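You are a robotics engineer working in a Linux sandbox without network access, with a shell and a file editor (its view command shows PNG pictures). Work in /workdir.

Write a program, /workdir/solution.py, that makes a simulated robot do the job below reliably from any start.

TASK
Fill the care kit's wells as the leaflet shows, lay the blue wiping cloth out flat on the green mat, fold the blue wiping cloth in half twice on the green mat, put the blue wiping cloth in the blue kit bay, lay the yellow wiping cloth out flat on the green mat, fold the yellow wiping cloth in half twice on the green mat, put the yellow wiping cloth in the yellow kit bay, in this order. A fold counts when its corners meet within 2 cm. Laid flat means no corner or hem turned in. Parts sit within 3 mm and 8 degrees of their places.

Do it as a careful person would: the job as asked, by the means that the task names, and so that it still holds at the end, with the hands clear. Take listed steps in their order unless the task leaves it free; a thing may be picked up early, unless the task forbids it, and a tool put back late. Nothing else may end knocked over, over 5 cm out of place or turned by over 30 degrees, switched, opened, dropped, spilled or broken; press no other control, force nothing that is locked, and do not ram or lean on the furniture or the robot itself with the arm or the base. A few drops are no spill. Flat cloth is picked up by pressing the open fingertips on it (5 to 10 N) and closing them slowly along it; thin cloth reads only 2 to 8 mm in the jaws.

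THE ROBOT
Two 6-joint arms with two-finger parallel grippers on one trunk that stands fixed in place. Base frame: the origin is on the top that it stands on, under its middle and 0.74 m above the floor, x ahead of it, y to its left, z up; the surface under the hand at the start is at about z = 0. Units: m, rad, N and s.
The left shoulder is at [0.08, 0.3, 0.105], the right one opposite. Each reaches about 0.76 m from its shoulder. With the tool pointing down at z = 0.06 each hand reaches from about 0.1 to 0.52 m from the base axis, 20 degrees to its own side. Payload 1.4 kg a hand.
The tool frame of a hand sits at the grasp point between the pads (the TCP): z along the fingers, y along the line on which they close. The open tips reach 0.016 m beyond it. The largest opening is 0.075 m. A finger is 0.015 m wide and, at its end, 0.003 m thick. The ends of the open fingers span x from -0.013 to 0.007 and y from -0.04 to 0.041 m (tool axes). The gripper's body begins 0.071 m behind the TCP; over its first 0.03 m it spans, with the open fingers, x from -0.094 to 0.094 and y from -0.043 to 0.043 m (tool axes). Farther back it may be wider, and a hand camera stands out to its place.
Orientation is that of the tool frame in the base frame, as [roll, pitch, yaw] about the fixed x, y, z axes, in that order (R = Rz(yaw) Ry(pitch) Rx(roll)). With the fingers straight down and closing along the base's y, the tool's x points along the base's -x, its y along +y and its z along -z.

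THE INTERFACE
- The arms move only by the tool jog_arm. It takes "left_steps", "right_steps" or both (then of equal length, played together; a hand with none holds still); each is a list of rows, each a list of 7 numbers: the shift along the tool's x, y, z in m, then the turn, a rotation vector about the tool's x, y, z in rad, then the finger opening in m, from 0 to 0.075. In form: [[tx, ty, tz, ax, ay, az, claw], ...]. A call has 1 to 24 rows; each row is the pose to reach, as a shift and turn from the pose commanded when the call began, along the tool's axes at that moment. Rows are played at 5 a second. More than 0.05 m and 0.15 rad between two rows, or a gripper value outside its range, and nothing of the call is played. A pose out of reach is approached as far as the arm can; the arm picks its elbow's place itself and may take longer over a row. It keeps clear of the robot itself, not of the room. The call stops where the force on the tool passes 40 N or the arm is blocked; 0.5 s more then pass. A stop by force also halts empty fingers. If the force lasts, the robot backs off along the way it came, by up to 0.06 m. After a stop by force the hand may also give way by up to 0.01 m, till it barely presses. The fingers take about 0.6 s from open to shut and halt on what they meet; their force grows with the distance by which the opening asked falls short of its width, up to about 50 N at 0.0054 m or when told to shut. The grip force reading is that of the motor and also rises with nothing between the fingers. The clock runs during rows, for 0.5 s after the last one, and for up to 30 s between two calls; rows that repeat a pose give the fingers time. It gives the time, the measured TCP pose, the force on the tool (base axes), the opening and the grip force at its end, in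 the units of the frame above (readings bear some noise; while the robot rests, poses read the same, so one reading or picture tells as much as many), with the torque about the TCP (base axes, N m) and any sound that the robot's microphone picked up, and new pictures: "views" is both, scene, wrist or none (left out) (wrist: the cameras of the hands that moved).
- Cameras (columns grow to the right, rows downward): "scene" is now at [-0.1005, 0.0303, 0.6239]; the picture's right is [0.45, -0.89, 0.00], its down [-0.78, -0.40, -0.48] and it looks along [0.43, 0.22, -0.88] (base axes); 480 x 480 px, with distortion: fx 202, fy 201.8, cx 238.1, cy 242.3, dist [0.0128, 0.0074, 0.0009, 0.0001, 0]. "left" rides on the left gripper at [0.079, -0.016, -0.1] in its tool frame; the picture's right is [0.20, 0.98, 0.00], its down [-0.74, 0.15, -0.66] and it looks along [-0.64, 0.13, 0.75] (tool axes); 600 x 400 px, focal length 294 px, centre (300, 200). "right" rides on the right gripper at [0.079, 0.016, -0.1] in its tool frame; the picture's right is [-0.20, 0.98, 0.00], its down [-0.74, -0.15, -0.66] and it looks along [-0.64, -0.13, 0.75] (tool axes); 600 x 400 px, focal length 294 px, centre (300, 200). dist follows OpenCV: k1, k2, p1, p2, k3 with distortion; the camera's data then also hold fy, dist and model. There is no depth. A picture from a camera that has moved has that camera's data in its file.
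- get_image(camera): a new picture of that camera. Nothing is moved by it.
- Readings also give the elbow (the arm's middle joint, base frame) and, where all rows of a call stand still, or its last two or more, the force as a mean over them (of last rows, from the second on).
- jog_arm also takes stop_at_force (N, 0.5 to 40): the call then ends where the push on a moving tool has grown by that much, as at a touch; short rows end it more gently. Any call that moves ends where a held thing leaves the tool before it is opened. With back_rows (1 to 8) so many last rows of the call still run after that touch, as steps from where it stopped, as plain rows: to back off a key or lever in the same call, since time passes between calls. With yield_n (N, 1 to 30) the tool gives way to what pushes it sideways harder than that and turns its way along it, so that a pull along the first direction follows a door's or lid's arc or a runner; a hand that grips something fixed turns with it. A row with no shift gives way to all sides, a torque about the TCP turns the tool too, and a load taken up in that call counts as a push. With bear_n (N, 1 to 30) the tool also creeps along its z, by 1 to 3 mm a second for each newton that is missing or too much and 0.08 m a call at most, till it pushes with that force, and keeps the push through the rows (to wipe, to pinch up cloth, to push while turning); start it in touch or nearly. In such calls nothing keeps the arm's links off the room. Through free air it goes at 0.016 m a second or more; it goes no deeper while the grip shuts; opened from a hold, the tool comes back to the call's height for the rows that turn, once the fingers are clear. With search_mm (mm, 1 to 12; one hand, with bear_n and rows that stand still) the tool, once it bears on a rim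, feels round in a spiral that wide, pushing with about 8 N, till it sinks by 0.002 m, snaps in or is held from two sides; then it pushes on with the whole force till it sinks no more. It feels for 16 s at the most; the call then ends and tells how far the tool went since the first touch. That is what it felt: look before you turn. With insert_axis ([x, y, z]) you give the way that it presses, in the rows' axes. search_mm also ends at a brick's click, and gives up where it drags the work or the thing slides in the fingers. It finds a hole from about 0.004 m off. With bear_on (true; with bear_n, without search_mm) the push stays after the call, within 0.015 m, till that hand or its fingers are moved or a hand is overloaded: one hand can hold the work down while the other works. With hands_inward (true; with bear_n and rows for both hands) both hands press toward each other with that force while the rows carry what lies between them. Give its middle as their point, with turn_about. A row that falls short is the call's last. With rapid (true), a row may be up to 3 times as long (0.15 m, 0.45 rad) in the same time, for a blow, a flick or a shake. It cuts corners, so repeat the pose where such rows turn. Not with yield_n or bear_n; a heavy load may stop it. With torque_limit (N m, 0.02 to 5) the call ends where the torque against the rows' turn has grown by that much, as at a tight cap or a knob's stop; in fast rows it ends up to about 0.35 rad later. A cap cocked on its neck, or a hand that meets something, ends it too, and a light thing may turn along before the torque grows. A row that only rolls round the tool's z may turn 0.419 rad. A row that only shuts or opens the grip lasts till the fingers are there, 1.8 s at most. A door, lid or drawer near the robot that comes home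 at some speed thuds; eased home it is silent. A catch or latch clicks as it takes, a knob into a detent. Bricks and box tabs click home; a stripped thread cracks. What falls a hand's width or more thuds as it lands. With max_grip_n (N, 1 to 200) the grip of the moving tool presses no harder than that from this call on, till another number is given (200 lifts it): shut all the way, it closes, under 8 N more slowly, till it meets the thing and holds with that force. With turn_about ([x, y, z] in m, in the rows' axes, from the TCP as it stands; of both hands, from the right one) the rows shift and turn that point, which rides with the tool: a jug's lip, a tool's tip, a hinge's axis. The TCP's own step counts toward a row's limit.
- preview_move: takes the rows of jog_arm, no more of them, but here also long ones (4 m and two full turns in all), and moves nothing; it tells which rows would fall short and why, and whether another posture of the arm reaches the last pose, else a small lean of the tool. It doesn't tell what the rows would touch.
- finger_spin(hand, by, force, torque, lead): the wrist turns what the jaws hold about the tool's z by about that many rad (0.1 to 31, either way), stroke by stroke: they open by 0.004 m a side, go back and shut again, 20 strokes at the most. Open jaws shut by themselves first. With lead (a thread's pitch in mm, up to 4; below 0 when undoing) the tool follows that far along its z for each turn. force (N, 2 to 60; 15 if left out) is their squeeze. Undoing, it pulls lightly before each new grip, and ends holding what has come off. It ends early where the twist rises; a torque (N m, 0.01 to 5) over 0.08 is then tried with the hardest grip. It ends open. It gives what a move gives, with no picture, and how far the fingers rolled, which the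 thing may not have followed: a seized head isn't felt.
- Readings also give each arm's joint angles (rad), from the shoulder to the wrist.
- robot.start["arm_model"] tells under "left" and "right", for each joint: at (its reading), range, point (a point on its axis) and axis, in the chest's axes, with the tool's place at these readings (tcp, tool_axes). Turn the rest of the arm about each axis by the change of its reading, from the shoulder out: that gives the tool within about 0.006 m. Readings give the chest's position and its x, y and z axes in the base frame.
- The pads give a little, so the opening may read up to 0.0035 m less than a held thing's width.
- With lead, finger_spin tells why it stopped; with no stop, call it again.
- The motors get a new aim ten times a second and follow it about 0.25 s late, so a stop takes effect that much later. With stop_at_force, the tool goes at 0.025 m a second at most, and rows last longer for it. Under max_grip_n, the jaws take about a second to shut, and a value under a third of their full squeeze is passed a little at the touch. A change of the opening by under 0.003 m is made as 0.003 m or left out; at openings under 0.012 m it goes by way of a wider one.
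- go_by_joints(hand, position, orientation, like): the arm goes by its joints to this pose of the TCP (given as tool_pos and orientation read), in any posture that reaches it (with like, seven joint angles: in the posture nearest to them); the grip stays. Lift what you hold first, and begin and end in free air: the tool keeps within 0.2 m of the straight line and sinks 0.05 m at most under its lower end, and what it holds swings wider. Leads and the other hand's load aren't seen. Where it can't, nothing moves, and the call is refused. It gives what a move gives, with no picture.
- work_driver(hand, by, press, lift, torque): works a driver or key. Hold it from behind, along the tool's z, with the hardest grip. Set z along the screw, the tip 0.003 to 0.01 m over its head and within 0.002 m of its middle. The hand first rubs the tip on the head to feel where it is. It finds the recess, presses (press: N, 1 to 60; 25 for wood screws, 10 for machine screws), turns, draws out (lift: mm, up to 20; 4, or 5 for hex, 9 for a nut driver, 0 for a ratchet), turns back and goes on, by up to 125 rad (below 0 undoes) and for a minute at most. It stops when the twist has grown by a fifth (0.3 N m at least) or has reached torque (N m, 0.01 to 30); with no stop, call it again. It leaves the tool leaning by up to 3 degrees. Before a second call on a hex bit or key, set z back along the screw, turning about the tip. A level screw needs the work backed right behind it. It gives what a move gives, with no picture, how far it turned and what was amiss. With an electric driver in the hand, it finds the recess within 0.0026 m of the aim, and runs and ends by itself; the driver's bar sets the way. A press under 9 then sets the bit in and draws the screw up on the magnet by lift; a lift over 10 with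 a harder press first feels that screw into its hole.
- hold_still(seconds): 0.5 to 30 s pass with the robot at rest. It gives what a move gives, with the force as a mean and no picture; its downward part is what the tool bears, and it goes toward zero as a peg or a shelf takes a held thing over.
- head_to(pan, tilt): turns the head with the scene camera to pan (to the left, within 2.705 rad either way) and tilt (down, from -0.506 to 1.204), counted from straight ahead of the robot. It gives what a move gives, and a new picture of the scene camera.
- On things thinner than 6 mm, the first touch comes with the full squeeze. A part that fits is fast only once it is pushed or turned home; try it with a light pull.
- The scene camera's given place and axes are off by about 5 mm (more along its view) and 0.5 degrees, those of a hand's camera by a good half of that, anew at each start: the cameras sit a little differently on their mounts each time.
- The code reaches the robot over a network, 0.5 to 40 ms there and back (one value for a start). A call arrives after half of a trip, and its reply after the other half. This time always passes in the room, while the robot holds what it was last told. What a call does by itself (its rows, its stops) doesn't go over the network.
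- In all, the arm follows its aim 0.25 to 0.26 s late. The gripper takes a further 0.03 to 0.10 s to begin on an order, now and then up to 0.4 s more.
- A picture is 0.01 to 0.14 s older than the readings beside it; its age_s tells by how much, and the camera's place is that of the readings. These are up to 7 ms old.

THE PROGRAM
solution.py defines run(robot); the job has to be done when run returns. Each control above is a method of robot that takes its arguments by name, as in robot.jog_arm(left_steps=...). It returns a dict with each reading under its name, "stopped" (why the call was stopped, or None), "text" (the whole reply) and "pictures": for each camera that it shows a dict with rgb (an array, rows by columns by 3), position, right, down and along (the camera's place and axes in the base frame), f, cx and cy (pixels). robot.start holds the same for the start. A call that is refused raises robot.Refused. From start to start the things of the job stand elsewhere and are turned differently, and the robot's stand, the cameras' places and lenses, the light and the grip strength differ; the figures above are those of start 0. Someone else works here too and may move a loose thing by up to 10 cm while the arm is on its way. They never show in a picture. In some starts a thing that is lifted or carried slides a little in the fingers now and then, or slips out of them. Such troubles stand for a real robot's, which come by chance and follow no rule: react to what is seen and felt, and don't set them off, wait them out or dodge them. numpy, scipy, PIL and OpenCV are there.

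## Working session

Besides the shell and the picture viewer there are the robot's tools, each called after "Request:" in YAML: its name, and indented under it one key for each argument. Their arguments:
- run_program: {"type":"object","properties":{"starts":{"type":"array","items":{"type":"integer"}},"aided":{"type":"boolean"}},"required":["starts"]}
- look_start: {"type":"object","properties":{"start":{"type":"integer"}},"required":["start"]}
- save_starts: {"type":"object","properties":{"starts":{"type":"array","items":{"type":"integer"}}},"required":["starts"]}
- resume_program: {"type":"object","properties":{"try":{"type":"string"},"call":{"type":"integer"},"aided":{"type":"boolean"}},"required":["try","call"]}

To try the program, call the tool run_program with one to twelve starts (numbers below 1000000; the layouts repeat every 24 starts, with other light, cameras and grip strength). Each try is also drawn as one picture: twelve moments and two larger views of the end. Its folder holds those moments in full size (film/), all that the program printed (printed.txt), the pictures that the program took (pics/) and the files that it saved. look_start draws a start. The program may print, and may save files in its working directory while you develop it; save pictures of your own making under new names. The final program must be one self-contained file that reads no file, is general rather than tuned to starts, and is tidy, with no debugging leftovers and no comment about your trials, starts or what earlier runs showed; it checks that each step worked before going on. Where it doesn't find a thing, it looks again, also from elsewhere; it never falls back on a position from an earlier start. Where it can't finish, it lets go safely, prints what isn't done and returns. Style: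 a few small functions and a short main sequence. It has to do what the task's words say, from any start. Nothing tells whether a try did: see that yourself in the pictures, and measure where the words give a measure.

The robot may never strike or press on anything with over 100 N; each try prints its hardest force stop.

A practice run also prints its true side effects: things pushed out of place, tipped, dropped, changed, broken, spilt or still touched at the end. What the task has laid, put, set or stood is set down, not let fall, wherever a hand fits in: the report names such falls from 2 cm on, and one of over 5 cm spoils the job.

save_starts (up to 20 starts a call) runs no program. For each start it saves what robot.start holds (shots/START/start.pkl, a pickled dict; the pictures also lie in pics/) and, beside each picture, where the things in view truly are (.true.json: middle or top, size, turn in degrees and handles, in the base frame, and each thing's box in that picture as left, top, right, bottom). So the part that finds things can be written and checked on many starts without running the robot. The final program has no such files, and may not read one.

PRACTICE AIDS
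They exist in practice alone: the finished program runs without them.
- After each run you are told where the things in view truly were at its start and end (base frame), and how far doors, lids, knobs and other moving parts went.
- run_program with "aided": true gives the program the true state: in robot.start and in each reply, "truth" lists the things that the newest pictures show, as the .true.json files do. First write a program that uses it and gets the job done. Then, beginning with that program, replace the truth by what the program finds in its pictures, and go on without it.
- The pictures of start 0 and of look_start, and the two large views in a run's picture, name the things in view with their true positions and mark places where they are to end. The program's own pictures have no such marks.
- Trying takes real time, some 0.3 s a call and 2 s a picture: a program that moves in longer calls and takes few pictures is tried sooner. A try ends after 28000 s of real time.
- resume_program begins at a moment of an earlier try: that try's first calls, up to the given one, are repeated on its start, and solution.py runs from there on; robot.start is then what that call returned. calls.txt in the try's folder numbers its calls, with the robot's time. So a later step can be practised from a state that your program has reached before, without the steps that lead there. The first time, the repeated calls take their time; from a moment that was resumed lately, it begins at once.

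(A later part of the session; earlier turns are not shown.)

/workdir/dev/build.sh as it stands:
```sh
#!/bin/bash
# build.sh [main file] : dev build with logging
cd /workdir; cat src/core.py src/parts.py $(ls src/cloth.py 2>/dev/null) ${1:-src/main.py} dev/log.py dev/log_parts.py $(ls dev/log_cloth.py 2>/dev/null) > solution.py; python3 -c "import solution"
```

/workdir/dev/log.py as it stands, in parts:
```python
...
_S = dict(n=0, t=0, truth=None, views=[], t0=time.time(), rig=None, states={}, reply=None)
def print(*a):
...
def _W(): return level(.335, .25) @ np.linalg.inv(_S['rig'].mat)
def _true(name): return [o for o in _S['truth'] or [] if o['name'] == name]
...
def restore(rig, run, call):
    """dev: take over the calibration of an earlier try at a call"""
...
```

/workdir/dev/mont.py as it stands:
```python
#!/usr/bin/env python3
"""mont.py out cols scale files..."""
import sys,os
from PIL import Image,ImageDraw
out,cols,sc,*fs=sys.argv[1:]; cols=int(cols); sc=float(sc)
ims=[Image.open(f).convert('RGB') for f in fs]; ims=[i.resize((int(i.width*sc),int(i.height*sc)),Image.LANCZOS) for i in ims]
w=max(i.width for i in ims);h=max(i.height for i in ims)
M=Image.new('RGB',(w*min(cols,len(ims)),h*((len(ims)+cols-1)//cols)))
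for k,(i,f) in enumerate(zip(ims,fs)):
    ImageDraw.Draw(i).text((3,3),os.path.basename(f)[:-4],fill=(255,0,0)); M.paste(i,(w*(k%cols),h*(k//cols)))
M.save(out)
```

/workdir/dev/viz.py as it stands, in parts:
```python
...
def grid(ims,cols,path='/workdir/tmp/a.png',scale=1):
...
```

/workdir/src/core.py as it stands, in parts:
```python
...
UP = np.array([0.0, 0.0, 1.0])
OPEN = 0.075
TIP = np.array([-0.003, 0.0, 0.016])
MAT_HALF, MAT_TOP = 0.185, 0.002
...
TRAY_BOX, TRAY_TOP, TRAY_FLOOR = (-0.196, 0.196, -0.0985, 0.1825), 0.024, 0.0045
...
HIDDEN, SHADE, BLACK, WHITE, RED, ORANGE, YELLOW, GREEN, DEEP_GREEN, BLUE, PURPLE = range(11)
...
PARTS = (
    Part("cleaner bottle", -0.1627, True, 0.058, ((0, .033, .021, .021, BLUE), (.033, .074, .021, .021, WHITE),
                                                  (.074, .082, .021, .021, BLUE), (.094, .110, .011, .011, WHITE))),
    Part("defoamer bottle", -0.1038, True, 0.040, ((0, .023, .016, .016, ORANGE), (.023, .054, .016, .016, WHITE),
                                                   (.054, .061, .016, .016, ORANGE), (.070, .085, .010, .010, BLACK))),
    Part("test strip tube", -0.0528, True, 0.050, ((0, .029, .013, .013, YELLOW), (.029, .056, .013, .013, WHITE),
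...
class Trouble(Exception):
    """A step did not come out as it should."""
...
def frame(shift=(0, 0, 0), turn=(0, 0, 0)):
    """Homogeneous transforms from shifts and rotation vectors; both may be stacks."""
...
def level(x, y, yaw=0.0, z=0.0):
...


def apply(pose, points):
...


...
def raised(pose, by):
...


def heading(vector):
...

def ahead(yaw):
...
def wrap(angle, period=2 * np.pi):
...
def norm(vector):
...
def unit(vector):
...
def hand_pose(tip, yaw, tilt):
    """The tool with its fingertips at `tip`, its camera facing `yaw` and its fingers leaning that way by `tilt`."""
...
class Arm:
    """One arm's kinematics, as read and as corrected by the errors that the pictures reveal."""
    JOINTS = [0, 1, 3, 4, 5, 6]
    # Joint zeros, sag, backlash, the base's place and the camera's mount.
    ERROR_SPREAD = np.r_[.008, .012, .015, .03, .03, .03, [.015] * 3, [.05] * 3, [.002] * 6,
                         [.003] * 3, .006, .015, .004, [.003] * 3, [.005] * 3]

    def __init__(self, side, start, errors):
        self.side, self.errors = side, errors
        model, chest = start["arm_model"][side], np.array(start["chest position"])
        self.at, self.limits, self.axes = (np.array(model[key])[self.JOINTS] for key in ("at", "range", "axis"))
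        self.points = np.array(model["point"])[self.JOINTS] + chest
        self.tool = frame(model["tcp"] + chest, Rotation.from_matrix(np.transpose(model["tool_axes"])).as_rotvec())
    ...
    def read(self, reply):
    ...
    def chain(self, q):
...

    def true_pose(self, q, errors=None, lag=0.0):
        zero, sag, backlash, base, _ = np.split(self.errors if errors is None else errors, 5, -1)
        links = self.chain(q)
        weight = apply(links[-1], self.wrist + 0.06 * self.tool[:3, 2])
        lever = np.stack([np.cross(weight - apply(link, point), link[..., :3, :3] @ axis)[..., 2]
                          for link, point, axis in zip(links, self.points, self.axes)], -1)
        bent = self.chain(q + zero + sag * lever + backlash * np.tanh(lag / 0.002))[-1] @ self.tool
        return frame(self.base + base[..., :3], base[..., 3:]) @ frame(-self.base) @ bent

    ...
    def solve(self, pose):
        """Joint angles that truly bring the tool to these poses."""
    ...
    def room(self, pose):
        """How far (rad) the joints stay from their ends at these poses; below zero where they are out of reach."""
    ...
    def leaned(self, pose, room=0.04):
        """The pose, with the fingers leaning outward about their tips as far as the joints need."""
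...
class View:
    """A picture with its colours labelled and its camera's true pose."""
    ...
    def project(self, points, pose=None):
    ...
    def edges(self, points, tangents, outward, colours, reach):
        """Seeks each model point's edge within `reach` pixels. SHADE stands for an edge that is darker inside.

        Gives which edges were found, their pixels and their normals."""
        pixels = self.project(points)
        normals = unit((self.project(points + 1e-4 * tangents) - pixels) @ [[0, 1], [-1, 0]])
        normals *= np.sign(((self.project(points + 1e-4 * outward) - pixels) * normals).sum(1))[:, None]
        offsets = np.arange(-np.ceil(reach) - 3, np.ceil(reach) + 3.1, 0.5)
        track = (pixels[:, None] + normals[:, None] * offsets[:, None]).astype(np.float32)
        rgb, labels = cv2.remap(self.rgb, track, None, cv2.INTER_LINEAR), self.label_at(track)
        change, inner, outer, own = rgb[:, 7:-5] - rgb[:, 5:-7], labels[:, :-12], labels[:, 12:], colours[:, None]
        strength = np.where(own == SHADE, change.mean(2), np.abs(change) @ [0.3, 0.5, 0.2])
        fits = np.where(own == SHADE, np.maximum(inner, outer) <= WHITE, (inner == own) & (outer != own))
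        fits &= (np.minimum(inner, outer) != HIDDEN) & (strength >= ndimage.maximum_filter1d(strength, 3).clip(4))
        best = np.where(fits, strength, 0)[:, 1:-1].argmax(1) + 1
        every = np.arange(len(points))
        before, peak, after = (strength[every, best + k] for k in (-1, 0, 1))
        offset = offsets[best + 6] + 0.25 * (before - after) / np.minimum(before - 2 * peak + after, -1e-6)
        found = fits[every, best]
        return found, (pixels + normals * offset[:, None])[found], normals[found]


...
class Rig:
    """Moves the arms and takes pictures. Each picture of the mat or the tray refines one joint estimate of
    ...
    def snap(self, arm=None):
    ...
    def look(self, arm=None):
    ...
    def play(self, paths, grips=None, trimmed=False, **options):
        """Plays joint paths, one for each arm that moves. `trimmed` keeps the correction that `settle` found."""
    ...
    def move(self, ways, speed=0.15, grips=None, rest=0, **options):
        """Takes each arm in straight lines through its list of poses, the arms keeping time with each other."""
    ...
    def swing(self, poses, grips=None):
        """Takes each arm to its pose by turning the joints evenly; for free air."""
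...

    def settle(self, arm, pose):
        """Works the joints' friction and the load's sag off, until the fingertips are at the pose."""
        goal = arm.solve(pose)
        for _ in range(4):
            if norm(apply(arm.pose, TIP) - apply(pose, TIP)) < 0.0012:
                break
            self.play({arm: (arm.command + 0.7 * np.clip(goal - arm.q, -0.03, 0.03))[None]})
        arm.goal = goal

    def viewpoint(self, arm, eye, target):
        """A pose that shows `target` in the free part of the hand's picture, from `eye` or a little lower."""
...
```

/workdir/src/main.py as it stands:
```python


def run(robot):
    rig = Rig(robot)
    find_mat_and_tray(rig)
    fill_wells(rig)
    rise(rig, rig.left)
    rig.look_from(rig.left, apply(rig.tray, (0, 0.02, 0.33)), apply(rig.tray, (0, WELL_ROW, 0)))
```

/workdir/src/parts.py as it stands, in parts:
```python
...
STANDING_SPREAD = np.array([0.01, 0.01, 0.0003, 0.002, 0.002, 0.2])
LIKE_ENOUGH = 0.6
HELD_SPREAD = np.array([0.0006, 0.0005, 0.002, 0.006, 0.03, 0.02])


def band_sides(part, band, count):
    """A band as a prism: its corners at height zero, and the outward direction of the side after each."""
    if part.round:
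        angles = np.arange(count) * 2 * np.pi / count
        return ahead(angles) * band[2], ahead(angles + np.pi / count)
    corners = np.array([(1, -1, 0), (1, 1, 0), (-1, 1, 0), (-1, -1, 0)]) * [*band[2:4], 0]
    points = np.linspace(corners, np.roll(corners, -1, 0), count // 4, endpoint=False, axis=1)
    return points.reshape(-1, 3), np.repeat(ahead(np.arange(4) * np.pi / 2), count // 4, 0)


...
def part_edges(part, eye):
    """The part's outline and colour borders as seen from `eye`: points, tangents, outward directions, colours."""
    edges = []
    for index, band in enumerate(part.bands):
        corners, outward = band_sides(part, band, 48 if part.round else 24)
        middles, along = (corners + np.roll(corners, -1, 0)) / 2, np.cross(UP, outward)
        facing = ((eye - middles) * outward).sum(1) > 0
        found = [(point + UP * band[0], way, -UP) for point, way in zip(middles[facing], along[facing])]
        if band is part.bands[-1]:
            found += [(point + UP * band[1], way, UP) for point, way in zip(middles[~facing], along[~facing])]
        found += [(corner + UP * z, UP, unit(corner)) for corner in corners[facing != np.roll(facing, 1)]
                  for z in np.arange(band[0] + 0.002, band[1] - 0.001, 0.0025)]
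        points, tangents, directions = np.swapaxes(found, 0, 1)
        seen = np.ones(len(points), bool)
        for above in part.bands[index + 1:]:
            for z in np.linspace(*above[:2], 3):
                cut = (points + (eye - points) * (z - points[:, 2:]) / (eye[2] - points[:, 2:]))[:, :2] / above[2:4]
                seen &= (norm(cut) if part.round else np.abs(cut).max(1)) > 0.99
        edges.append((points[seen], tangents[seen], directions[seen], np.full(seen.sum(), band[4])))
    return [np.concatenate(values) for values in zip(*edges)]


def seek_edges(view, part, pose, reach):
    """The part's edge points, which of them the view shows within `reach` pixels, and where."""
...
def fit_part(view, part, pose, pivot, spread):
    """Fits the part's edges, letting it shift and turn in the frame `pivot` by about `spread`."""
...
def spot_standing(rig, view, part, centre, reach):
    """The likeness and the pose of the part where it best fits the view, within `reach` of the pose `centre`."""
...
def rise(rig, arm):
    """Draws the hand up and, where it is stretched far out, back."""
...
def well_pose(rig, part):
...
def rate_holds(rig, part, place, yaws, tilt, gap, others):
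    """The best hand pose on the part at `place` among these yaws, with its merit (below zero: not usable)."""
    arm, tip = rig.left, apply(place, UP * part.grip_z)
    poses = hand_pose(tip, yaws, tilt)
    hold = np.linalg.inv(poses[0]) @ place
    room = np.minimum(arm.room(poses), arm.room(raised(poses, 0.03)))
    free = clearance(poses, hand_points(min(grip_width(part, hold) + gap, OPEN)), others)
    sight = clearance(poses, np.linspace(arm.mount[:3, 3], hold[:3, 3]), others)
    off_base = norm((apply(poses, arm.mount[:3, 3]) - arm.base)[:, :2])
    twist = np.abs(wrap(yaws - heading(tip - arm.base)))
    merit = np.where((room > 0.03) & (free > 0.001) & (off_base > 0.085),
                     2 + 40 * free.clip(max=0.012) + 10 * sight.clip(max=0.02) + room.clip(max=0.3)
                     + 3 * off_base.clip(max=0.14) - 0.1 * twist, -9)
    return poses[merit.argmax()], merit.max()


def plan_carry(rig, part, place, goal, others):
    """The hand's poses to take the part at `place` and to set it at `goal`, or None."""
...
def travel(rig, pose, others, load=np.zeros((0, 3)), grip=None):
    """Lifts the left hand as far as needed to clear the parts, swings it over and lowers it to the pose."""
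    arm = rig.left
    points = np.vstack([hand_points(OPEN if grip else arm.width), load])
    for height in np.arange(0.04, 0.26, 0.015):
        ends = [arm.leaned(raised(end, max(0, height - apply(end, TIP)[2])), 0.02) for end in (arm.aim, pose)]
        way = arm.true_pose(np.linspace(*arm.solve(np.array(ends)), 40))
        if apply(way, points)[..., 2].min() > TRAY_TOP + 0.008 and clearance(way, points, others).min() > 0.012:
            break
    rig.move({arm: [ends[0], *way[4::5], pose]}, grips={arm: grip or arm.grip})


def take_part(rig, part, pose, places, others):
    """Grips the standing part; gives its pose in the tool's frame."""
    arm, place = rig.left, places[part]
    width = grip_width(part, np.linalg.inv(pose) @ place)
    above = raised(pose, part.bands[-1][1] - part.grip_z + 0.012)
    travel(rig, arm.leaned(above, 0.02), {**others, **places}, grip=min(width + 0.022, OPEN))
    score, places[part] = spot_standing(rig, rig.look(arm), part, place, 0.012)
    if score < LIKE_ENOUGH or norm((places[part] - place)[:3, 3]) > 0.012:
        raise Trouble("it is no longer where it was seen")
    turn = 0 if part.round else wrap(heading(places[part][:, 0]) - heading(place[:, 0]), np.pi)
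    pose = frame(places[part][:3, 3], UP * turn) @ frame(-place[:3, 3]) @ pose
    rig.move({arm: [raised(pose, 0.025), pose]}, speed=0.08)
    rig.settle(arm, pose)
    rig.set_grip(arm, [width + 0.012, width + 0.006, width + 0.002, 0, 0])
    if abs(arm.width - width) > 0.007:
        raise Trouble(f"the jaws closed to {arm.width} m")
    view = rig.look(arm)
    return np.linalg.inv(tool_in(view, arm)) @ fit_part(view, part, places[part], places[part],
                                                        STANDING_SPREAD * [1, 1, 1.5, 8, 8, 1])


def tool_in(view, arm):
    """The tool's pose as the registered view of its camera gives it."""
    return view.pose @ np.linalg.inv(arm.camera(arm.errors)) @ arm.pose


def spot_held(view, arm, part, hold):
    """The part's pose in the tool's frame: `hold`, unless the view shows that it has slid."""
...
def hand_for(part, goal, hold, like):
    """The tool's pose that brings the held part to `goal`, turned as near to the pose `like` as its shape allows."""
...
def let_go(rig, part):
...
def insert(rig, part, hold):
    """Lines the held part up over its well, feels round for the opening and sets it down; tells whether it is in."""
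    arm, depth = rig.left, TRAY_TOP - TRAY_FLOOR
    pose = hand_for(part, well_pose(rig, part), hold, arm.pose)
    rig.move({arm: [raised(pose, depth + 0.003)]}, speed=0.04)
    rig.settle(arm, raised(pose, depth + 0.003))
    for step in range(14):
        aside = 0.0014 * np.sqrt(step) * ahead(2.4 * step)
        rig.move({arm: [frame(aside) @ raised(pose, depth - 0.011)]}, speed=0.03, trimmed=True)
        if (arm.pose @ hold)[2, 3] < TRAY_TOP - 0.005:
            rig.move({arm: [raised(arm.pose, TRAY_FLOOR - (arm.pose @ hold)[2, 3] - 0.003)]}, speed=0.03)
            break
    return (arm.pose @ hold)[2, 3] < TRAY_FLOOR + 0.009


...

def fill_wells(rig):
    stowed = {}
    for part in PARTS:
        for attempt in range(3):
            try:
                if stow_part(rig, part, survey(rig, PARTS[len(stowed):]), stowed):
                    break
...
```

```bash
cd /workdir && cat > dev/off.py <<'E'
"""offline helper: exec this; views(run) rebuilds the registered views of a dev run"""
import sys,glob,pickle,json,os,time
sys.path.insert(0,'/workdir/dev'); from viz import *
exec(''.join(open(f'/workdir/src/{n}.py').read() for n in ('core','parts','cloth') if os.path.exists(f'/workdir/src/{n}.py')))
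np.set_printoptions(suppress=True,linewidth=200,precision=3)
_D={}
def dev(run):
    if run not in _D: _D[run]=pickle.load(open(f'/workdir/runs/{run}/dev.pkl','rb'))
    return _D[run]
class FakeArm: base=np.array([.06,.3,0])
def getview(run,k):
    d=dev(run); m=d['views'][k]; k=m['k']
    fs=sorted(glob.glob(f'/workdir/runs/{run}/pics/*.png'),key=lambda f:int(os.path.basename(f).split('_')[0]))[-len(d['views']):]
    f=fs[k]; assert m['cam'] in f,(f,m['cam'])
    j=json.load(open(f[:-4]+'.json')); P=m['pose']
    pic=dict(rgb=cv2.imread(f)[...,::-1],f=m['focal'][0],fy=m['focal'][1],cx=m['centre'][0]+.5,cy=m['centre'][1]+.5,position=P[:3,3],right=P[:3,0],down=P[:3,1],along=P[:3,2])
    if 'dist' in j: pic['dist']=j['dist']
    v=View(pic); v.labels[np.unpackbits(m['hidden']).reshape(v.labels.shape)>0]=HIDDEN; v.meta=m; v.file=f
    class G: mat=m['mat']; tray=m['tray']; left=FakeArm
    v.rig=G; v.W=level(.335,.25)@np.linalg.inv(m['mat'])
    return v
def dots(im,px,c,s=1,r=1):
    for p in np.reshape(px,(-1,2)): cv2.circle(im,(int(round((p[0]+.5)*s-.5)),int(round((p[1]+.5)*s-.5))),r,c,-1)
def crop_part(v,part,pose,s=3,R=100):
    im=cv2.resize(v.rgb,None,fx=s,fy=s,interpolation=cv2.INTER_CUBIC).clip(0,255).astype(np.uint8); lb=cv2.resize(PAL[v.labels],None,fx=s,fy=s,interpolation=cv2.INTER_NEAREST)
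    pts,found,px,n=seek_edges(v,part,pose,3)
    dots(im,v.project(apply(pose,pts)),(255,0,0),s,2); dots(im,px,(0,255,255),s,2)
    c=v.project(apply(pose,UP*part.bands[-1][1]/2))*s
    return [cv2.getRectSubPix(i,(2*R*s*3//4,2*R*s*3//4),tuple(map(float,c))) for i in (im,lb)]
E
cat > /tmp/t6.py <<'E'
exec(open('dev/off.py').read())
ims=[]
for run,k,p in (('010_start0',25,5),('010_start0',26,5),('010_start0',22,4),('010_start0',18,3),('010_start1',26,5),('010_start0',32,6)):
    v=getview(run,k); part=PARTS[p]; sc,q=spot_standing(v.rig,v,part,v.rig.mat,.2); t=[o for o in v.meta['truth'] if o['name']==part.name][0]
    print(sc,((v.W@q)[:2,3]-t['centre'][:2])*1000,np.degrees(heading((v.W@q)[:,0])),t['yaw']); ims+=crop_part(v,part,q)
grid(ims,4)
E
python3 /tmp/t6.py
```

```text
0.9413825862508725 [0.274 1.527] 57.071834689670474 56.0
0.8175071232330795 [-0.676  4.818] 64.6517642549492 56.0
0.8204892777622526 [1.513 0.093] -0.4154155808137366 88.0
0.8994666267840126 [0.89  0.596] -0.6652193557098414 108.0
0.9210045903664393 [1.311 0.726] 105.82223569708681 106.0
0.6595743434245237 [15.201 10.369] 107.89070282515272 110.0
```

View /workdir/tmp/a.png

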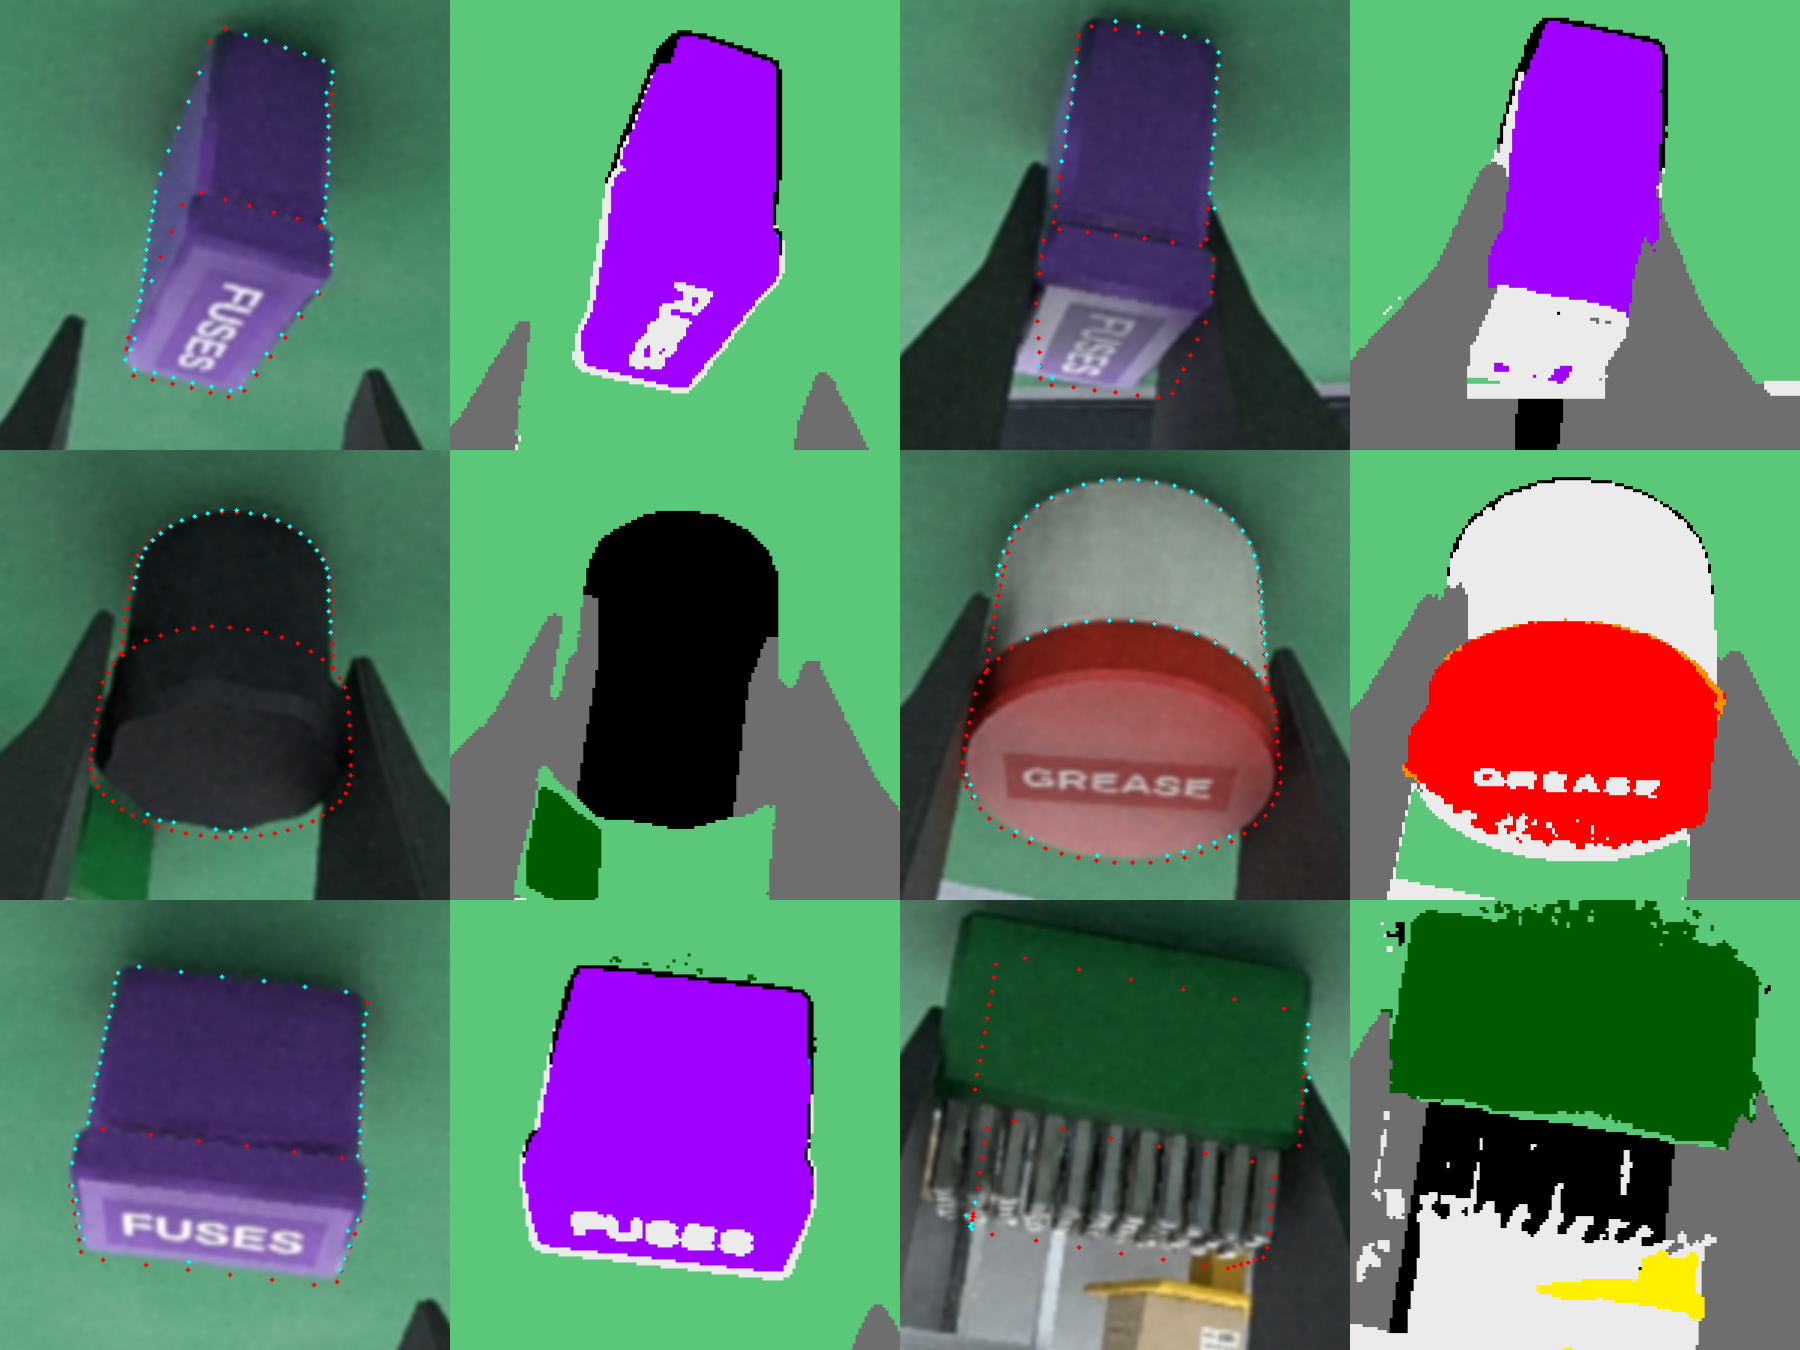

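```bash
cd /workdir && cat > /tmp/t7.py <<'E'
exec(open('dev/off.py').read())
for run in sys.argv[1:]:
  d=dev(run)
  for i in (0,1):
    a=Arm.__new__(Arm); a.__dict__.update(d['arms'][i]); E=[];TQ=[]
    for n,pl in d['plays']:
        c,q,F,M,w=pl[i]; L=a.chain(q); T=L[-1]@a.tool
        ax=np.array([l[:3,:3]@x for l,x in zip(L,a.axes)]); P=np.array([apply(l,p) for l,p in zip(L,a.points)])
        TQ.append(np.cross(ax,T[:3,3]-P)@F+ax@M); E.append(c-q)
    E=np.array(E);TQ=np.array(TQ)
    if E.std(0).max()>.003: print(run,i,'Estd',E.std(0)*1000,'Tstd',TQ.std(0),'kp',np.array([np.polyfit(E[:,j],TQ[:,j],1)[0] for j in range(6)]).round(0),'corr',np.array([np.corrcoef(E[:,j],TQ[:,j])[0,1] for j in range(6)]).round(1))
    if run==sys.argv[1] and i==0:
        k=np.argsort(-np.abs(E[:,3]))[:8]; print(np.c_[E[k]*1000,TQ[k]].round(2))
E
python3 /tmp/t7.py 010_start0 010_start1 010_start7
```

```text
010_start0 0 Estd [ 2.418  8.312 10.271  7.257  4.899  3.806] Tstd [0.323 0.834 1.061 0.874 0.111 0.104] kp [-34. -20. -35.  -9.  -3.  -2.] corr [-0.3 -0.2 -0.3 -0.1 -0.1 -0.1]
[[  1.68  24.53 -41.3   25.92  -5.37  -1.67   0.07   0.55   0.7    0.55  -0.06  -0.02]
 [  3.59  17.1  -34.57  25.31  -0.82   1.11   0.06   0.43   0.65   0.62  -0.02   0.04]
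 [  0.62   7.42  -4.26  19.15 -13.     0.08   0.58  -1.36  -2.38  -2.05  -0.11   0.23]
 [ -1.11  10.61  14.51  18.57  -5.54  -2.91  -0.07  -2.36  -2.42  -1.5    0.07   0.14]
 [  1.54 -11.57  18.04 -18.46  -2.48   0.4    0.27   0.89   1.45   1.57  -0.04   0.21]
 [ -0.3   -1.25  16.92 -17.97   0.4   -0.18  -0.01  -1.61  -1.69  -0.68   0.04  -0.02]
 [  6.81  22.56 -28.21  17.51 -10.05   5.17  -0.8    0.18   0.8    0.91   0.28  -0.13]
 [  1.79  13.22 -12.11  15.89 -12.3   -2.73   0.54  -1.99  -2.14  -1.4   -0.05   0.19]]
010_start1 0 Estd [2.528 7.666 8.814 5.936 3.725 3.291] Tstd [0.235 0.68  0.902 0.755 0.088 0.085] kp [ 12.   4. -50.  29.  -3.   1.] corr [ 0.1  0.  -0.5  0.2 -0.1  0. ]
010_start7 0 Estd [ 2.699  7.63  11.037  7.287  4.263  2.934] Tstd [0.284 0.7   0.993 0.844 0.112 0.099] kp [-19.  -3. -28.  20.  -1.   2.] corr [-0.2 -0.  -0.3  0.2 -0.   0. ]
```

```bash
cd /workdir && python3 - <<'E'
s=open('src/parts.py').read()
s=s.replace("points, tangents, directions = np.swapaxes(found, 0, 1)","points, tangents, directions = np.reshape(found, (-1, 3, 3)).swapaxes(0, 1)")
s=s.replace("arm.room(raised(poses, 0.03))","arm.room(raised(poses, 0.042))")
a=s.index("    view = rig.look(arm)\n    return np.linalg.inv(tool_in"); b=s.index("def tool_in")
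s=s[:a]+'''    view = rig.look(arm)
    tool = tool_in(view, arm)
    place = level(*places[part][:2, 3], heading(place[:, 0]), place[2, 3])
    place = place @ level(0, 0, wrap(heading(tool[:, 1]) - heading(place[:, 0]), np.pi / 2))
    place = frame(tool[:3, 1] * (tool[:3, 1] @ (tool[:3, 3] - apply(place, UP * part.grip_z)))) @ place
    return np.linalg.inv(tool) @ fit_part(view, part, place, place, GRIPPED_SPREAD)


'''+s[b:]
s=s.replace("LIKE_ENOUGH = 0.6\n","GRIPPED_SPREAD = np.array([0.002, 0.002, 0.0004, 0.012, 0.012, 0.004])\n").replace("\n\n\ndef band_sides","\nLIKE_ENOUGH = 0.6\n\n\ndef band_sides")
a=s.index("    for step in range(14):"); b=s.index("def fill_wells")
s=s[:a]+'''    for aside in (0 * UP, *0.0025 * ahead(np.arange(6) * np.pi / 3)):
        rig.move({arm: frame(aside + np.outer((depth + 0.005, depth - 0.01), UP)) @ pose}, speed=0.03, trimmed=True)
        if (arm.pose @ hold)[2, 3] < TRAY_TOP - 0.0045:
            rig.move({arm: [raised(arm.pose, TRAY_FLOOR - (arm.pose @ hold)[2, 3] - 0.003)]}, speed=0.03)
        if (arm.pose @ hold)[2, 3] < TRAY_FLOOR + 0.009:
            return True
    rig.move({arm: [raised(pose, depth + 0.008)]}, speed=0.04)
    return False


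def stow_part(rig, part, places, stowed):
    """Brings one part to its well, or else to a handier place on the mat; tells whether it is in the well."""
    arm, others = rig.left, {**stowed, **{other: place for other, place in places.items() if other is not part}}
    if part not in places:
        raise Trouble("it is not to be seen")
    well = well_pose(rig, part)
    for goal in (well, *(rig.mat @ level(x, y, 1.1, MAT_TOP) for y in (0.1, 0.03, -0.04) for x in (0.03, 0.1, -0.04))):
        if plan := plan_carry(rig, part, places[part], goal, others):
            break
    else:
        raise Trouble("there is no room to grip it")
    hold = take_part(rig, part, plan[0], places, stowed)
    foot = apply(hold, band_sides(part, part.bands[0], 12)[0])
    travel(rig, raised(hand_for(part, goal, hold, plan[1]), 0.028), others, foot)
    if goal is well:
        for _ in range(2):
            hold = spot_held(rig.look(arm), arm, part, hold)
            if insert(rig, part, hold):
                let_go(rig, part)
                return True
        goal = places[part]
        travel(rig, raised(hand_for(part, goal, hold, plan[0]), 0.028), others, foot)
    hold = spot_held(rig.look(arm), arm, part, hold)
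    rig.move({arm: [arm.leaned(raised(hand_for(part, goal, hold, arm.pose), -0.002), 0)]}, speed=0.04)
    let_go(rig, part)
    return False


'''+s[b:]
s=s.replace("*way[4::5], pose]}","*way[4::5], arm.leaned(pose, 0)]}")
open('src/parts.py','w').write(s)
s=open('src/core.py').read()
s=s.replace("(inner == own) & (outer != own))","\n                        (inner == own) & ((outer != own) | (own == DEEP_GREEN)))").replace("<= WHITE, \n","<= WHITE,\n")
open('src/core.py','w').write(s)
E
tail -3 runs/010_start1/calls.txt | cut -c1-200; dev/mont.py tmp/a.png 2 1 $(ls runs/010_start1/pics/*left.png | tail -1) runs/010_start0/pics/248_left.png
```

```text
161 230.8 s jog_arm
162 234.1 s jog_arm
163 234.1 s get_image
```

View /workdir/tmp/a.png

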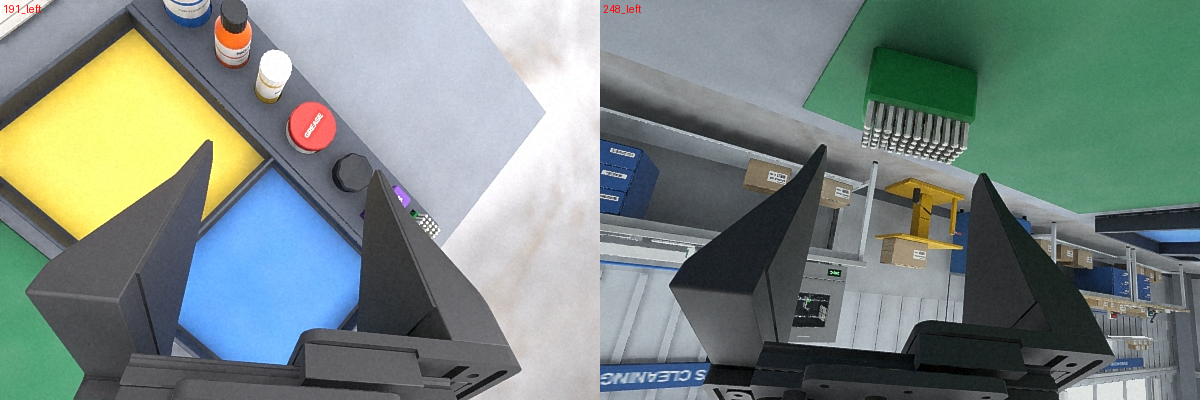

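```bash
cd /workdir && cat > dev/m_stiff.py <<'E'


def run(robot):
    rig = Rig(robot); a = rig.right
    K = np.array([80, 80, 80, 40, 10, 10.])
    for tip, yaw, tilt in (((.3, -.3, 0), 0, 0), ((.5, -.3, 0), 1.2, .3), ((.22, -.3, 0), 1.5, -.4)):
        P = hand_pose(tip, yaw, tilt)
        rig.move({a: [raised(P, .04), raised(P, .002)]}, grips={a: .03})
        q = a.goal; L = a.chain(q); t = apply(L[-1] @ a.tool, TIP)
        J = np.array([np.cross(l[:3, :3] @ x, t - apply(l, p)) for l, x, p in zip(L, a.axes, a.points)])
        for F in ((0, 0, -4), (0, 0, -8), (0, 0, -16), (0, 0, -24), (8, 0, -24), (-8, 0, -24), (0, 8, -24), (0, -8, -24), (0, 0, -8), (0, 0, 0)):
            rig.play({a: np.linspace(a.command, q + J @ F / K, 3)[1:]})
            print(F, _S['reply']['right_ft_force'], ((apply(a.pose, TIP) - tip) * 1000).round(1))
        rig.move({a: [raised(P, .04)]})
E
dev/build.sh dev/m_stiff.py
```

```text
(no output)
```

Request:
run_program:
  starts: [1]
  aided: true

```text
start 1: the program ran to its end; ended at 38 s after 36 calls; force stops 0; side effects: none; picture: runs/011_start1/film.png
truly, at the start (base frame, m): cleaner bottle middle [0.227, 0.339, 0.057], turned 70.0 degrees; defoamer bottle middle [0.196, 0.184, 0.045], turned 86.0 degrees; test strip tube middle [0.369, 0.28, 0.039], turned 98.0 degrees; grease pot middle [0.315, 0.38, 0.024], turned 90.0 degrees; drain stopper middle [0.379, 0.145, 0.022], turned 88.0 degrees; fuse case middle [0.228, 0.254, 0.025], turned 106.0 degrees; hand brush middle [0.302, 0.147, 0.024], turned 74.0 degrees; wiping cloth middle [0.378, -0.049, 0.019], its own corners [[0.423, -0.158, 0.024], [0.366, -0.081, 0.001], [0.276, 0.072, 0.003], [0.41, -0.138, 0.039]], 25% lying open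; green mat top [0.335, 0.25, 0.002], turned 90.0 degrees; blue kit bay top [0.412, 0.555, 0.004], turned 90.0 degrees; wiping cloth middle [0.166, -0.065, 0.016], its own corners [[0.281, -0.098, 0.003], [0.185, -0.076, 0.001], [0.16, 0.085, 0.011], [0.046, -0.073, 0.003]], 30% lying open; yellow kit bay top [0.218, 0.555, 0.004], turned 90.0 degrees; care kit tray middle [0.315, 0.597, 0.012], turned 90.0 degrees
truly, at the end (base frame, m): cleaner bottle middle [0.227, 0.339, 0.057], turned 70.0 degrees; defoamer bottle middle [0.196, 0.184, 0.045], turned 86.0 degrees; test strip tube middle [0.369, 0.28, 0.039], turned 98.0 degrees; grease pot middle [0.315, 0.38, 0.024], turned 90.0 degrees; drain stopper middle [0.379, 0.145, 0.022], turned 88.0 degrees; fuse case middle [0.228, 0.254, 0.025], turned 106.0 degrees; hand brush middle [0.302, 0.147, 0.024], turned 74.0 degrees; wiping cloth middle [0.378, -0.049, 0.019], its own corners [[0.423, -0.158, 0.024], [0.366, -0.081, 0.001], [0.276, 0.072, 0.003], [0.41, -0.138, 0.039]], 25% lying open; green mat top [0.335, 0.25, 0.002], turned 90.0 degrees; blue kit bay top [0.412, 0.555, 0.004], turned 90.0 degrees; wiping cloth middle [0.166, -0.065, 0.016], its own corners [[0.281, -0.098, 0.003], [0.185, -0.076, 0.001], [0.16, 0.085, 0.011], [0.046, -0.073, 0.003]], 30% lying open; yellow kit bay top [0.218, 0.555, 0.004], turned 90.0 degrees; care kit tray middle [0.315, 0.597, 0.012], turned 90.0 degrees; parts box middle [-0.172, -0.27, 0.038], turned 92.0 degrees; parts box middle [-0.172, -0.4, 0.03], turned 87.0 degrees; parts box middle [-0.172, -0.14, 0.045], turned 90.0 degrees
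```

```bash
cd /workdir && cut -c1-200 runs/011_start1/log.txt; python3 /tmp/t7.py 011_start1 | tail -1
```

```text
[2 3s] (0, 0, -4) [1.1, 0.4, 1.0] [-1.   0.3 -0.5]
[3 4s] (0, 0, -8) [2.7, 0.5, 5.1] [-1.2  0.5 -1. ]
[4 4s] (0, 0, -16) [-0.9, 1.6, 10.0] [-1.7  0.3 -1.9]
[5 5s] (0, 0, -24) [3.4, 0.8, 17.5] [-1.2  0.6 -2.7]
[6 6s] (8, 0, -24) [-2.7, 0.0, 11.4] [-0.2  1.3 -1.8]
[7 7s] (-8, 0, -24) [5.6, 2.2, 20.7] [-5.3  1.3 -3.7]
[8 8s] (0, 8, -24) [2.0, -7.6, 16.1] [-1.   5.  -2.7]
[9 9s] (0, -8, -24) [3.6, 9.1, 16.0] [-1.7 -2.2 -2.6]
[10 10s] (0, 0, -8) [2.1, 0.3, 3.2] [-1.7  0.7 -0.9]
[11 11s] (0, 0, 0) [-1.0, 0.3, -0.4] [-1.2  0.9  0.2]
[14 16s] (0, 0, -4) [1.2, 0.2, 5.8] [1.2 0.3 5. ]
[15 17s] (0, 0, -8) [0.5, 0.4, 9.6] [0.7 0.8 3.7]
[16 18s] (0, 0, -16) [-0.2, 0.6, 16.9] [ 1.1 -0.2  2.1]
[17 19s] (0, 0, -24) [0.2, 1.0, 23.2] [-1.4 -0.1 -1.7]
[18 20s] (8, 0, -24) [-5.0, 0.6, 19.4] [ 1.4 -0.3  0.8]
[19 20s] (-8, 0, -24) [2.7, 1.6, 24.7] [-4.   0.  -2.6]
[20 21s] (0, 8, -24) [-1.5, -5.4, 22.5] [-0.8  6.2 -1. ]
[21 22s] (0, -8, -24) [-2.6, 10.7, 21.7] [ 0.1 -4.6 -0.3]
[22 23s] (0, 0, -8) [-3.6, 0.4, 7.3] [0.6 1.1 3.6]
[23 24s] (0, 0, 0) [-1.9, -0.2, -2.2] [0.5 2.4 6.2]
[26 29s] (0, 0, -4) [1.1, 0.3, 2.4] [-1.1  3.3 -0. ]
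[27 30s] (0, 0, -8) [1.5, 0.8, 6.1] [-1.6  4.4 -1. ]
[28 31s] (0, 0, -16) [0.0, -0.1, 8.5] [-2.   4.  -1.8]
[29 32s] (0, 0, -24) [4.1, -0.8, 13.5] [-2.   5.2 -2.5]
[30 32s] (8, 0, -24) [-1.8, -1.4, 8.4] [ 0.7  5.  -1.7]
[31 34s] (-8, 0, -24) [8.2, 0.3, 18.2] [-5.2  5.4 -4. ]
[32 35s] (0, 8, -24) [5.9, -4.0, 10.5] [-0.8  7.7 -3.1]
[33 36s] (0, -8, -24) [0.3, 7.6, 16.3] [-3.   4.1 -2.1]
[34 36s] (0, 0, -8) [-0.8, -1.8, 4.8] [-2.1  4.5 -0.9]
[35 37s] (0, 0, 0) [-0.5, 0.9, -0.1] [-0.2  0.4  2. ]
[36 38s] END real 54 cpu 0 pics 0
011_start1 1 Estd [10.826 41.099 27.079 24.722 81.252 10.474] Tstd [1.072 3.182 2.203 0.547 0.822 0.122] kp [-92. -76. -77. -14. -10.  -9.] corr [-0.9 -1.  -0.9 -0.6 -1.  -0.8]
```

```bash
cd /workdir
python3 - <<'E'
s=open('src/core.py').read()
s=s.replace('''    JOINTS = [0, 1, 3, 4, 5, 6]
''','''    JOINTS = [0, 1, 3, 4, 5, 6]
    STIFFNESS = np.array([80, 80, 80, 10, 10, 10])
''')
s=s.replace('''        links = self.chain(q)
        weight = apply(links[-1], self.wrist + 0.06 * self.tool[:3, 2])
        lever = np.stack([np.cross(weight - apply(link, point), link[..., :3, :3] @ axis)[..., 2]
                          for link, point, axis in zip(links, self.points, self.axes)], -1)
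        bent = self.chain(q + zero + sag * lever + backlash''','''        levers = self.levers(q, self.wrist + 0.06 * self.tool[:3, 2])
        bent = self.chain(q + zero + sag * levers + backlash''')
s=s.replace('''    def true_pose(self''','''    def levers(self, q, spot):
        """The joints' torques for each newton that pulls down at this spot of the hand."""
        links = self.chain(q)
        return np.stack([np.cross(apply(links[-1], spot) - apply(link, point), link[..., :3, :3] @ axis)[..., 2]
                         for link, point, axis in zip(links, self.points, self.axes)], -1)

    def true_pose(self''')
s=s.replace('''    def settle(self''','''    def press(self, arms, force):
        """Has the fingertips bear straight down with this force, by winding up the soft joints."""
        goals = {arm: arm.goal for arm in arms}
        self.play({arm: goal + np.outer((0.5, 1), force * arm.levers(goal, apply(arm.tool, TIP)) / arm.STIFFNESS)
                   for arm, goal in goals.items()})
        for arm, goal in goals.items():
            arm.goal = goal

    def settle(self''')
open('src/core.py','w').write(s)
E
cat > src/cloth.py <<'E'


# ---------------------------------------------------------------- handling cloth

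PINCH_OPENING, PINCH_FORCE, PINCH_DEPTH = 0.036, 7, 0.026


def tip_of(pose):
    return apply(pose, TIP)


def pinch_pose(arm, tip, yaw):
    """The hand on the table at `tip`, upright and at that yaw as far as its reach allows."""
    turns, tilts = (grid.ravel() for grid in np.meshgrid(np.radians(np.arange(-45, 46, 5)), np.radians(np.arange(-20, 33, 2))))
    poses = hand_pose(tip, yaw + turns, tilts)
    cost = np.where(np.minimum(arm.room(poses), arm.room(raised(poses, 0.03))) > 0.08, 1.5 * np.abs(turns) + np.abs(tilts), 99)
    return poses[cost.argmin()], cost.min()


def glide(rig, ways, **options):
    """Like `move`, with the fingers leaning outward wherever the reach demands it."""
    rig.move({arm: [arm.leaned(pose, 0.06) for pose in poses] for arm, poses in ways.items()}, **options)


def pinch(rig, poses, inward):
    """Presses the open fingertips down at these poses and closes them, the inner finger staying in its place."""
    rig.swing({arm: arm.leaned(raised(pose, 0.09)) for arm, pose in poses.items()}, dict.fromkeys(poses, PINCH_OPENING))
    glide(rig, {arm: [raised(pose, 0.06), raised(pose, 0.03), pose] for arm, pose in poses.items()}, speed=0.08)
    rig.press(poses, PINCH_FORCE)
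    widths = np.r_[np.linspace(PINCH_OPENING, 0.012, 7)[1:], 0, 0, 0]
    rig.play({arm: arm.solve(frame(np.outer(PINCH_OPENING - widths, pose[:3, 1] * np.sign(pose[:3, 1] @ inward[arm]) / 2)) @ pose)
              for arm, pose in poses.items()}, dict.fromkeys(poses, widths), trimmed=True)


def watch(rig, centre):
    """Both hands' pictures of the place."""
    for arm in rig.arms:
        rise(rig, arm)
    eyes = {arm: centre + UP * 0.37 + [-0.03, side * 0.2, 0] for arm, side in zip(rig.arms, (1, -1))}
    rig.swing({arm: rig.viewpoint(arm, eye, centre) for arm, eye in eyes.items()}, dict.fromkeys(rig.arms, OPEN))
    return [rig.look(arm) for arm in rig.arms]
E
cat > dev/log_cloth.py <<'E'
def _cloths():
    return _true('wiping cloth')
def _cl(near):
    c = min(_cloths(), key=lambda o: norm(np.array(o['centre'][:2]) - near[:2]))
    return c, apply(np.linalg.inv(_W()), np.array(c['own_corners']))
def _rep(tag, near=(.33, .22)):
    c, P = _cl(np.array(near)); print(tag, (P * 1000).round().astype(int).tolist(), 'sides', (norm(P - np.roll(P, -1, 0)) * 1000).round(), 'open', c['lies_open'], 'top', c['top_z'], 'w', [a.width for a in _S['rig'].arms], 'tips', [(tip_of(a.pose) * 1000).round().astype(int).tolist() for a in _S['rig'].arms])
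    return P
E
cat > dev/m_c1.py <<'E'


def run(robot):
    rig = Rig(robot); restore(rig, '010_start1', 163); L, R = rig.arms
    watch(rig, np.array([.3, .15, 0]))
    watch(rig, np.array([.28, -.03, 0]))
    P = _rep('blue', (.38, -.05))
    a, b = P[2], apply(np.linalg.inv(_W()), np.array([.383, -.15, 0])); a[2] = .002
    ina, inb = unit(np.array([.5, -.85, 0])), unit(np.array([0, 1, 0]))
    poses = {L: pinch_pose(L, a + .012 * ina, heading(ina) + np.pi / 2)[0], R: pinch_pose(R, b + .012 * inb, heading(inb) - np.pi / 2)[0]}
    pinch(rig, poses, {L: ina, R: inb}); rig.snap(L); rig.snap(R); _rep('pinched', (.38, -.05))
    glide(rig, {m: [raised(m.aim, z) for z in (.04, .08, .14)] for m in rig.arms})
    d = norm(tip_of(L.aim) - tip_of(R.aim))
    def pair(x, y, z, d): return {L: hand_pose((x, y + d / 2, z), np.pi / 2, 0), R: hand_pose((x, y - d / 2, z), 0.5, 0)}
    def go(ps, **k): glide(rig, {m: [pair(*p)[m] for p in ps] for m in rig.arms}, **k)
    go([(.38, .05, .22, d - .02), (.4, .2, .31, d - .02)])
    for k in range(16):
        d += .01; go([(.4, .2, .31, d - .02)]); gap = d - .02 - norm(tip_of(L.pose) - tip_of(R.pose)); print('stretch', round(d - .02, 3), round(gap * 1000, 1))
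        if gap > .012: break
    d = d - .02 - gap; rig.snap(); _rep('hanging')
    go([(.46, .21, .31, d), (.53, .22, .30, d)], rest=3); rig.snap()
    go([(.53 - .30 * s, .22, .30 - .285 * s, d) for s in np.linspace(0, 1, 11)[1:]] + [(.21, .22, .012, d)], speed=.12); rig.snap(); rig.snap(L); rig.snap(R); _rep('laid')
    go([(.21, .22, .012, d)], grips={L: .03, R: .03}, rest=1)
    go([(.195, .22, .04, d), (.195, .22, .08, d)], speed=.08)
    watch(rig, np.array([.33, .22, 0])); rig.snap(); _rep('released')
E
dev/build.sh dev/m_c1.py
```

```text
(no output)
```

Request:
resume_program:
  try: "010_start1"
  call: 163
  aided: true

```text
start 1: the program crashed; ended at 234 s after 0 calls; force stops 0; side effects: none; picture: runs/012_start1/film.png
truly, at the start (base frame, m): cleaner bottle middle [0.227, 0.339, 0.057], turned 70.0 degrees; defoamer bottle middle [0.196, 0.184, 0.045], turned 86.0 degrees; test strip tube middle [0.369, 0.28, 0.039], turned 98.0 degrees; grease pot middle [0.315, 0.38, 0.024], turned 90.0 degrees; drain stopper middle [0.379, 0.145, 0.022], turned 88.0 degrees; fuse case middle [0.228, 0.254, 0.025], turned 106.0 degrees; hand brush middle [0.302, 0.147, 0.024], turned 74.0 degrees; wiping cloth middle [0.378, -0.049, 0.019], its own corners [[0.423, -0.158, 0.024], [0.366, -0.081, 0.001], [0.276, 0.072, 0.003], [0.41, -0.138, 0.039]], 25% lying open; green mat top [0.335, 0.25, 0.002], turned 90.0 degrees; blue kit bay top [0.412, 0.555, 0.004], turned 90.0 degrees; wiping cloth middle [0.166, -0.065, 0.016], its own corners [[0.281, -0.098, 0.003], [0.185, -0.076, 0.001], [0.16, 0.085, 0.011], [0.046, -0.073, 0.003]], 30% lying open; yellow kit bay top [0.218, 0.555, 0.004], turned 90.0 degrees; care kit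 tray middle [0.315, 0.597, 0.012], turned 90.0 degrees
truly, at the end (base frame, m): cleaner bottle middle [0.153, 0.696, 0.059], turned 90.0 degrees; defoamer bottle middle [0.211, 0.697, 0.047], turned 116.0 degrees; test strip tube middle [0.261, 0.697, 0.041], turned 128.0 degrees; grease pot middle [0.32, 0.697, 0.026], turned 100.0 degrees; drain stopper middle [0.385, 0.697, 0.024], turned -172.0 degrees; fuse case middle [0.438, 0.697, 0.027], turned 90.0 degrees; hand brush middle [0.487, 0.697, 0.026], turned 90.0 degrees; wiping cloth middle [0.378, -0.049, 0.019], its own corners [[0.423, -0.158, 0.024], [0.366, -0.081, 0.001], [0.276, 0.072, 0.003], [0.41, -0.138, 0.039]], 25% lying open; green mat top [0.335, 0.25, 0.002], turned 90.0 degrees; blue kit bay top [0.412, 0.555, 0.004], turned 90.0 degrees; wiping cloth middle [0.166, -0.065, 0.016], its own corners [[0.281, -0.098, 0.003], [0.185, -0.076, 0.001], [0.16, 0.085, 0.011], [0.046, -0.073, 0.003]], 30% lying open; yellow kit bay top [0.218, 0.555, 0.004], turned 90.0 degrees; care kit tray middle [0.315, 0.597, 0.012], turned 90.0 degrees; leaflet middle [-0.033, 0.708, 0.133], turned 91.0 degrees
^^^^^^^^^^^^^^^^^^^^^^^^^^
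  File "solution.py", line 121, in __init__
    self.mount = np.linalg.inv(self.chain(self.q)[-1] @ self.tool) @ camera_pose(start["pictures"][side])
                                                                                 ~~~~~~~~~~~~~~~~~^^^^^^
KeyError: 'right'

Traceback (most recent call last):
  File "solution.py", line 974, in run
    g = _S['rig']; _S['states'][_S['n']] = (g.state.copy(), g.doubt, [(a.command, a.goal, a.grip) for a in g.arms])
                                            ^^^^^^^
AttributeError: 'NoneType' object has no attribute 'state'
```

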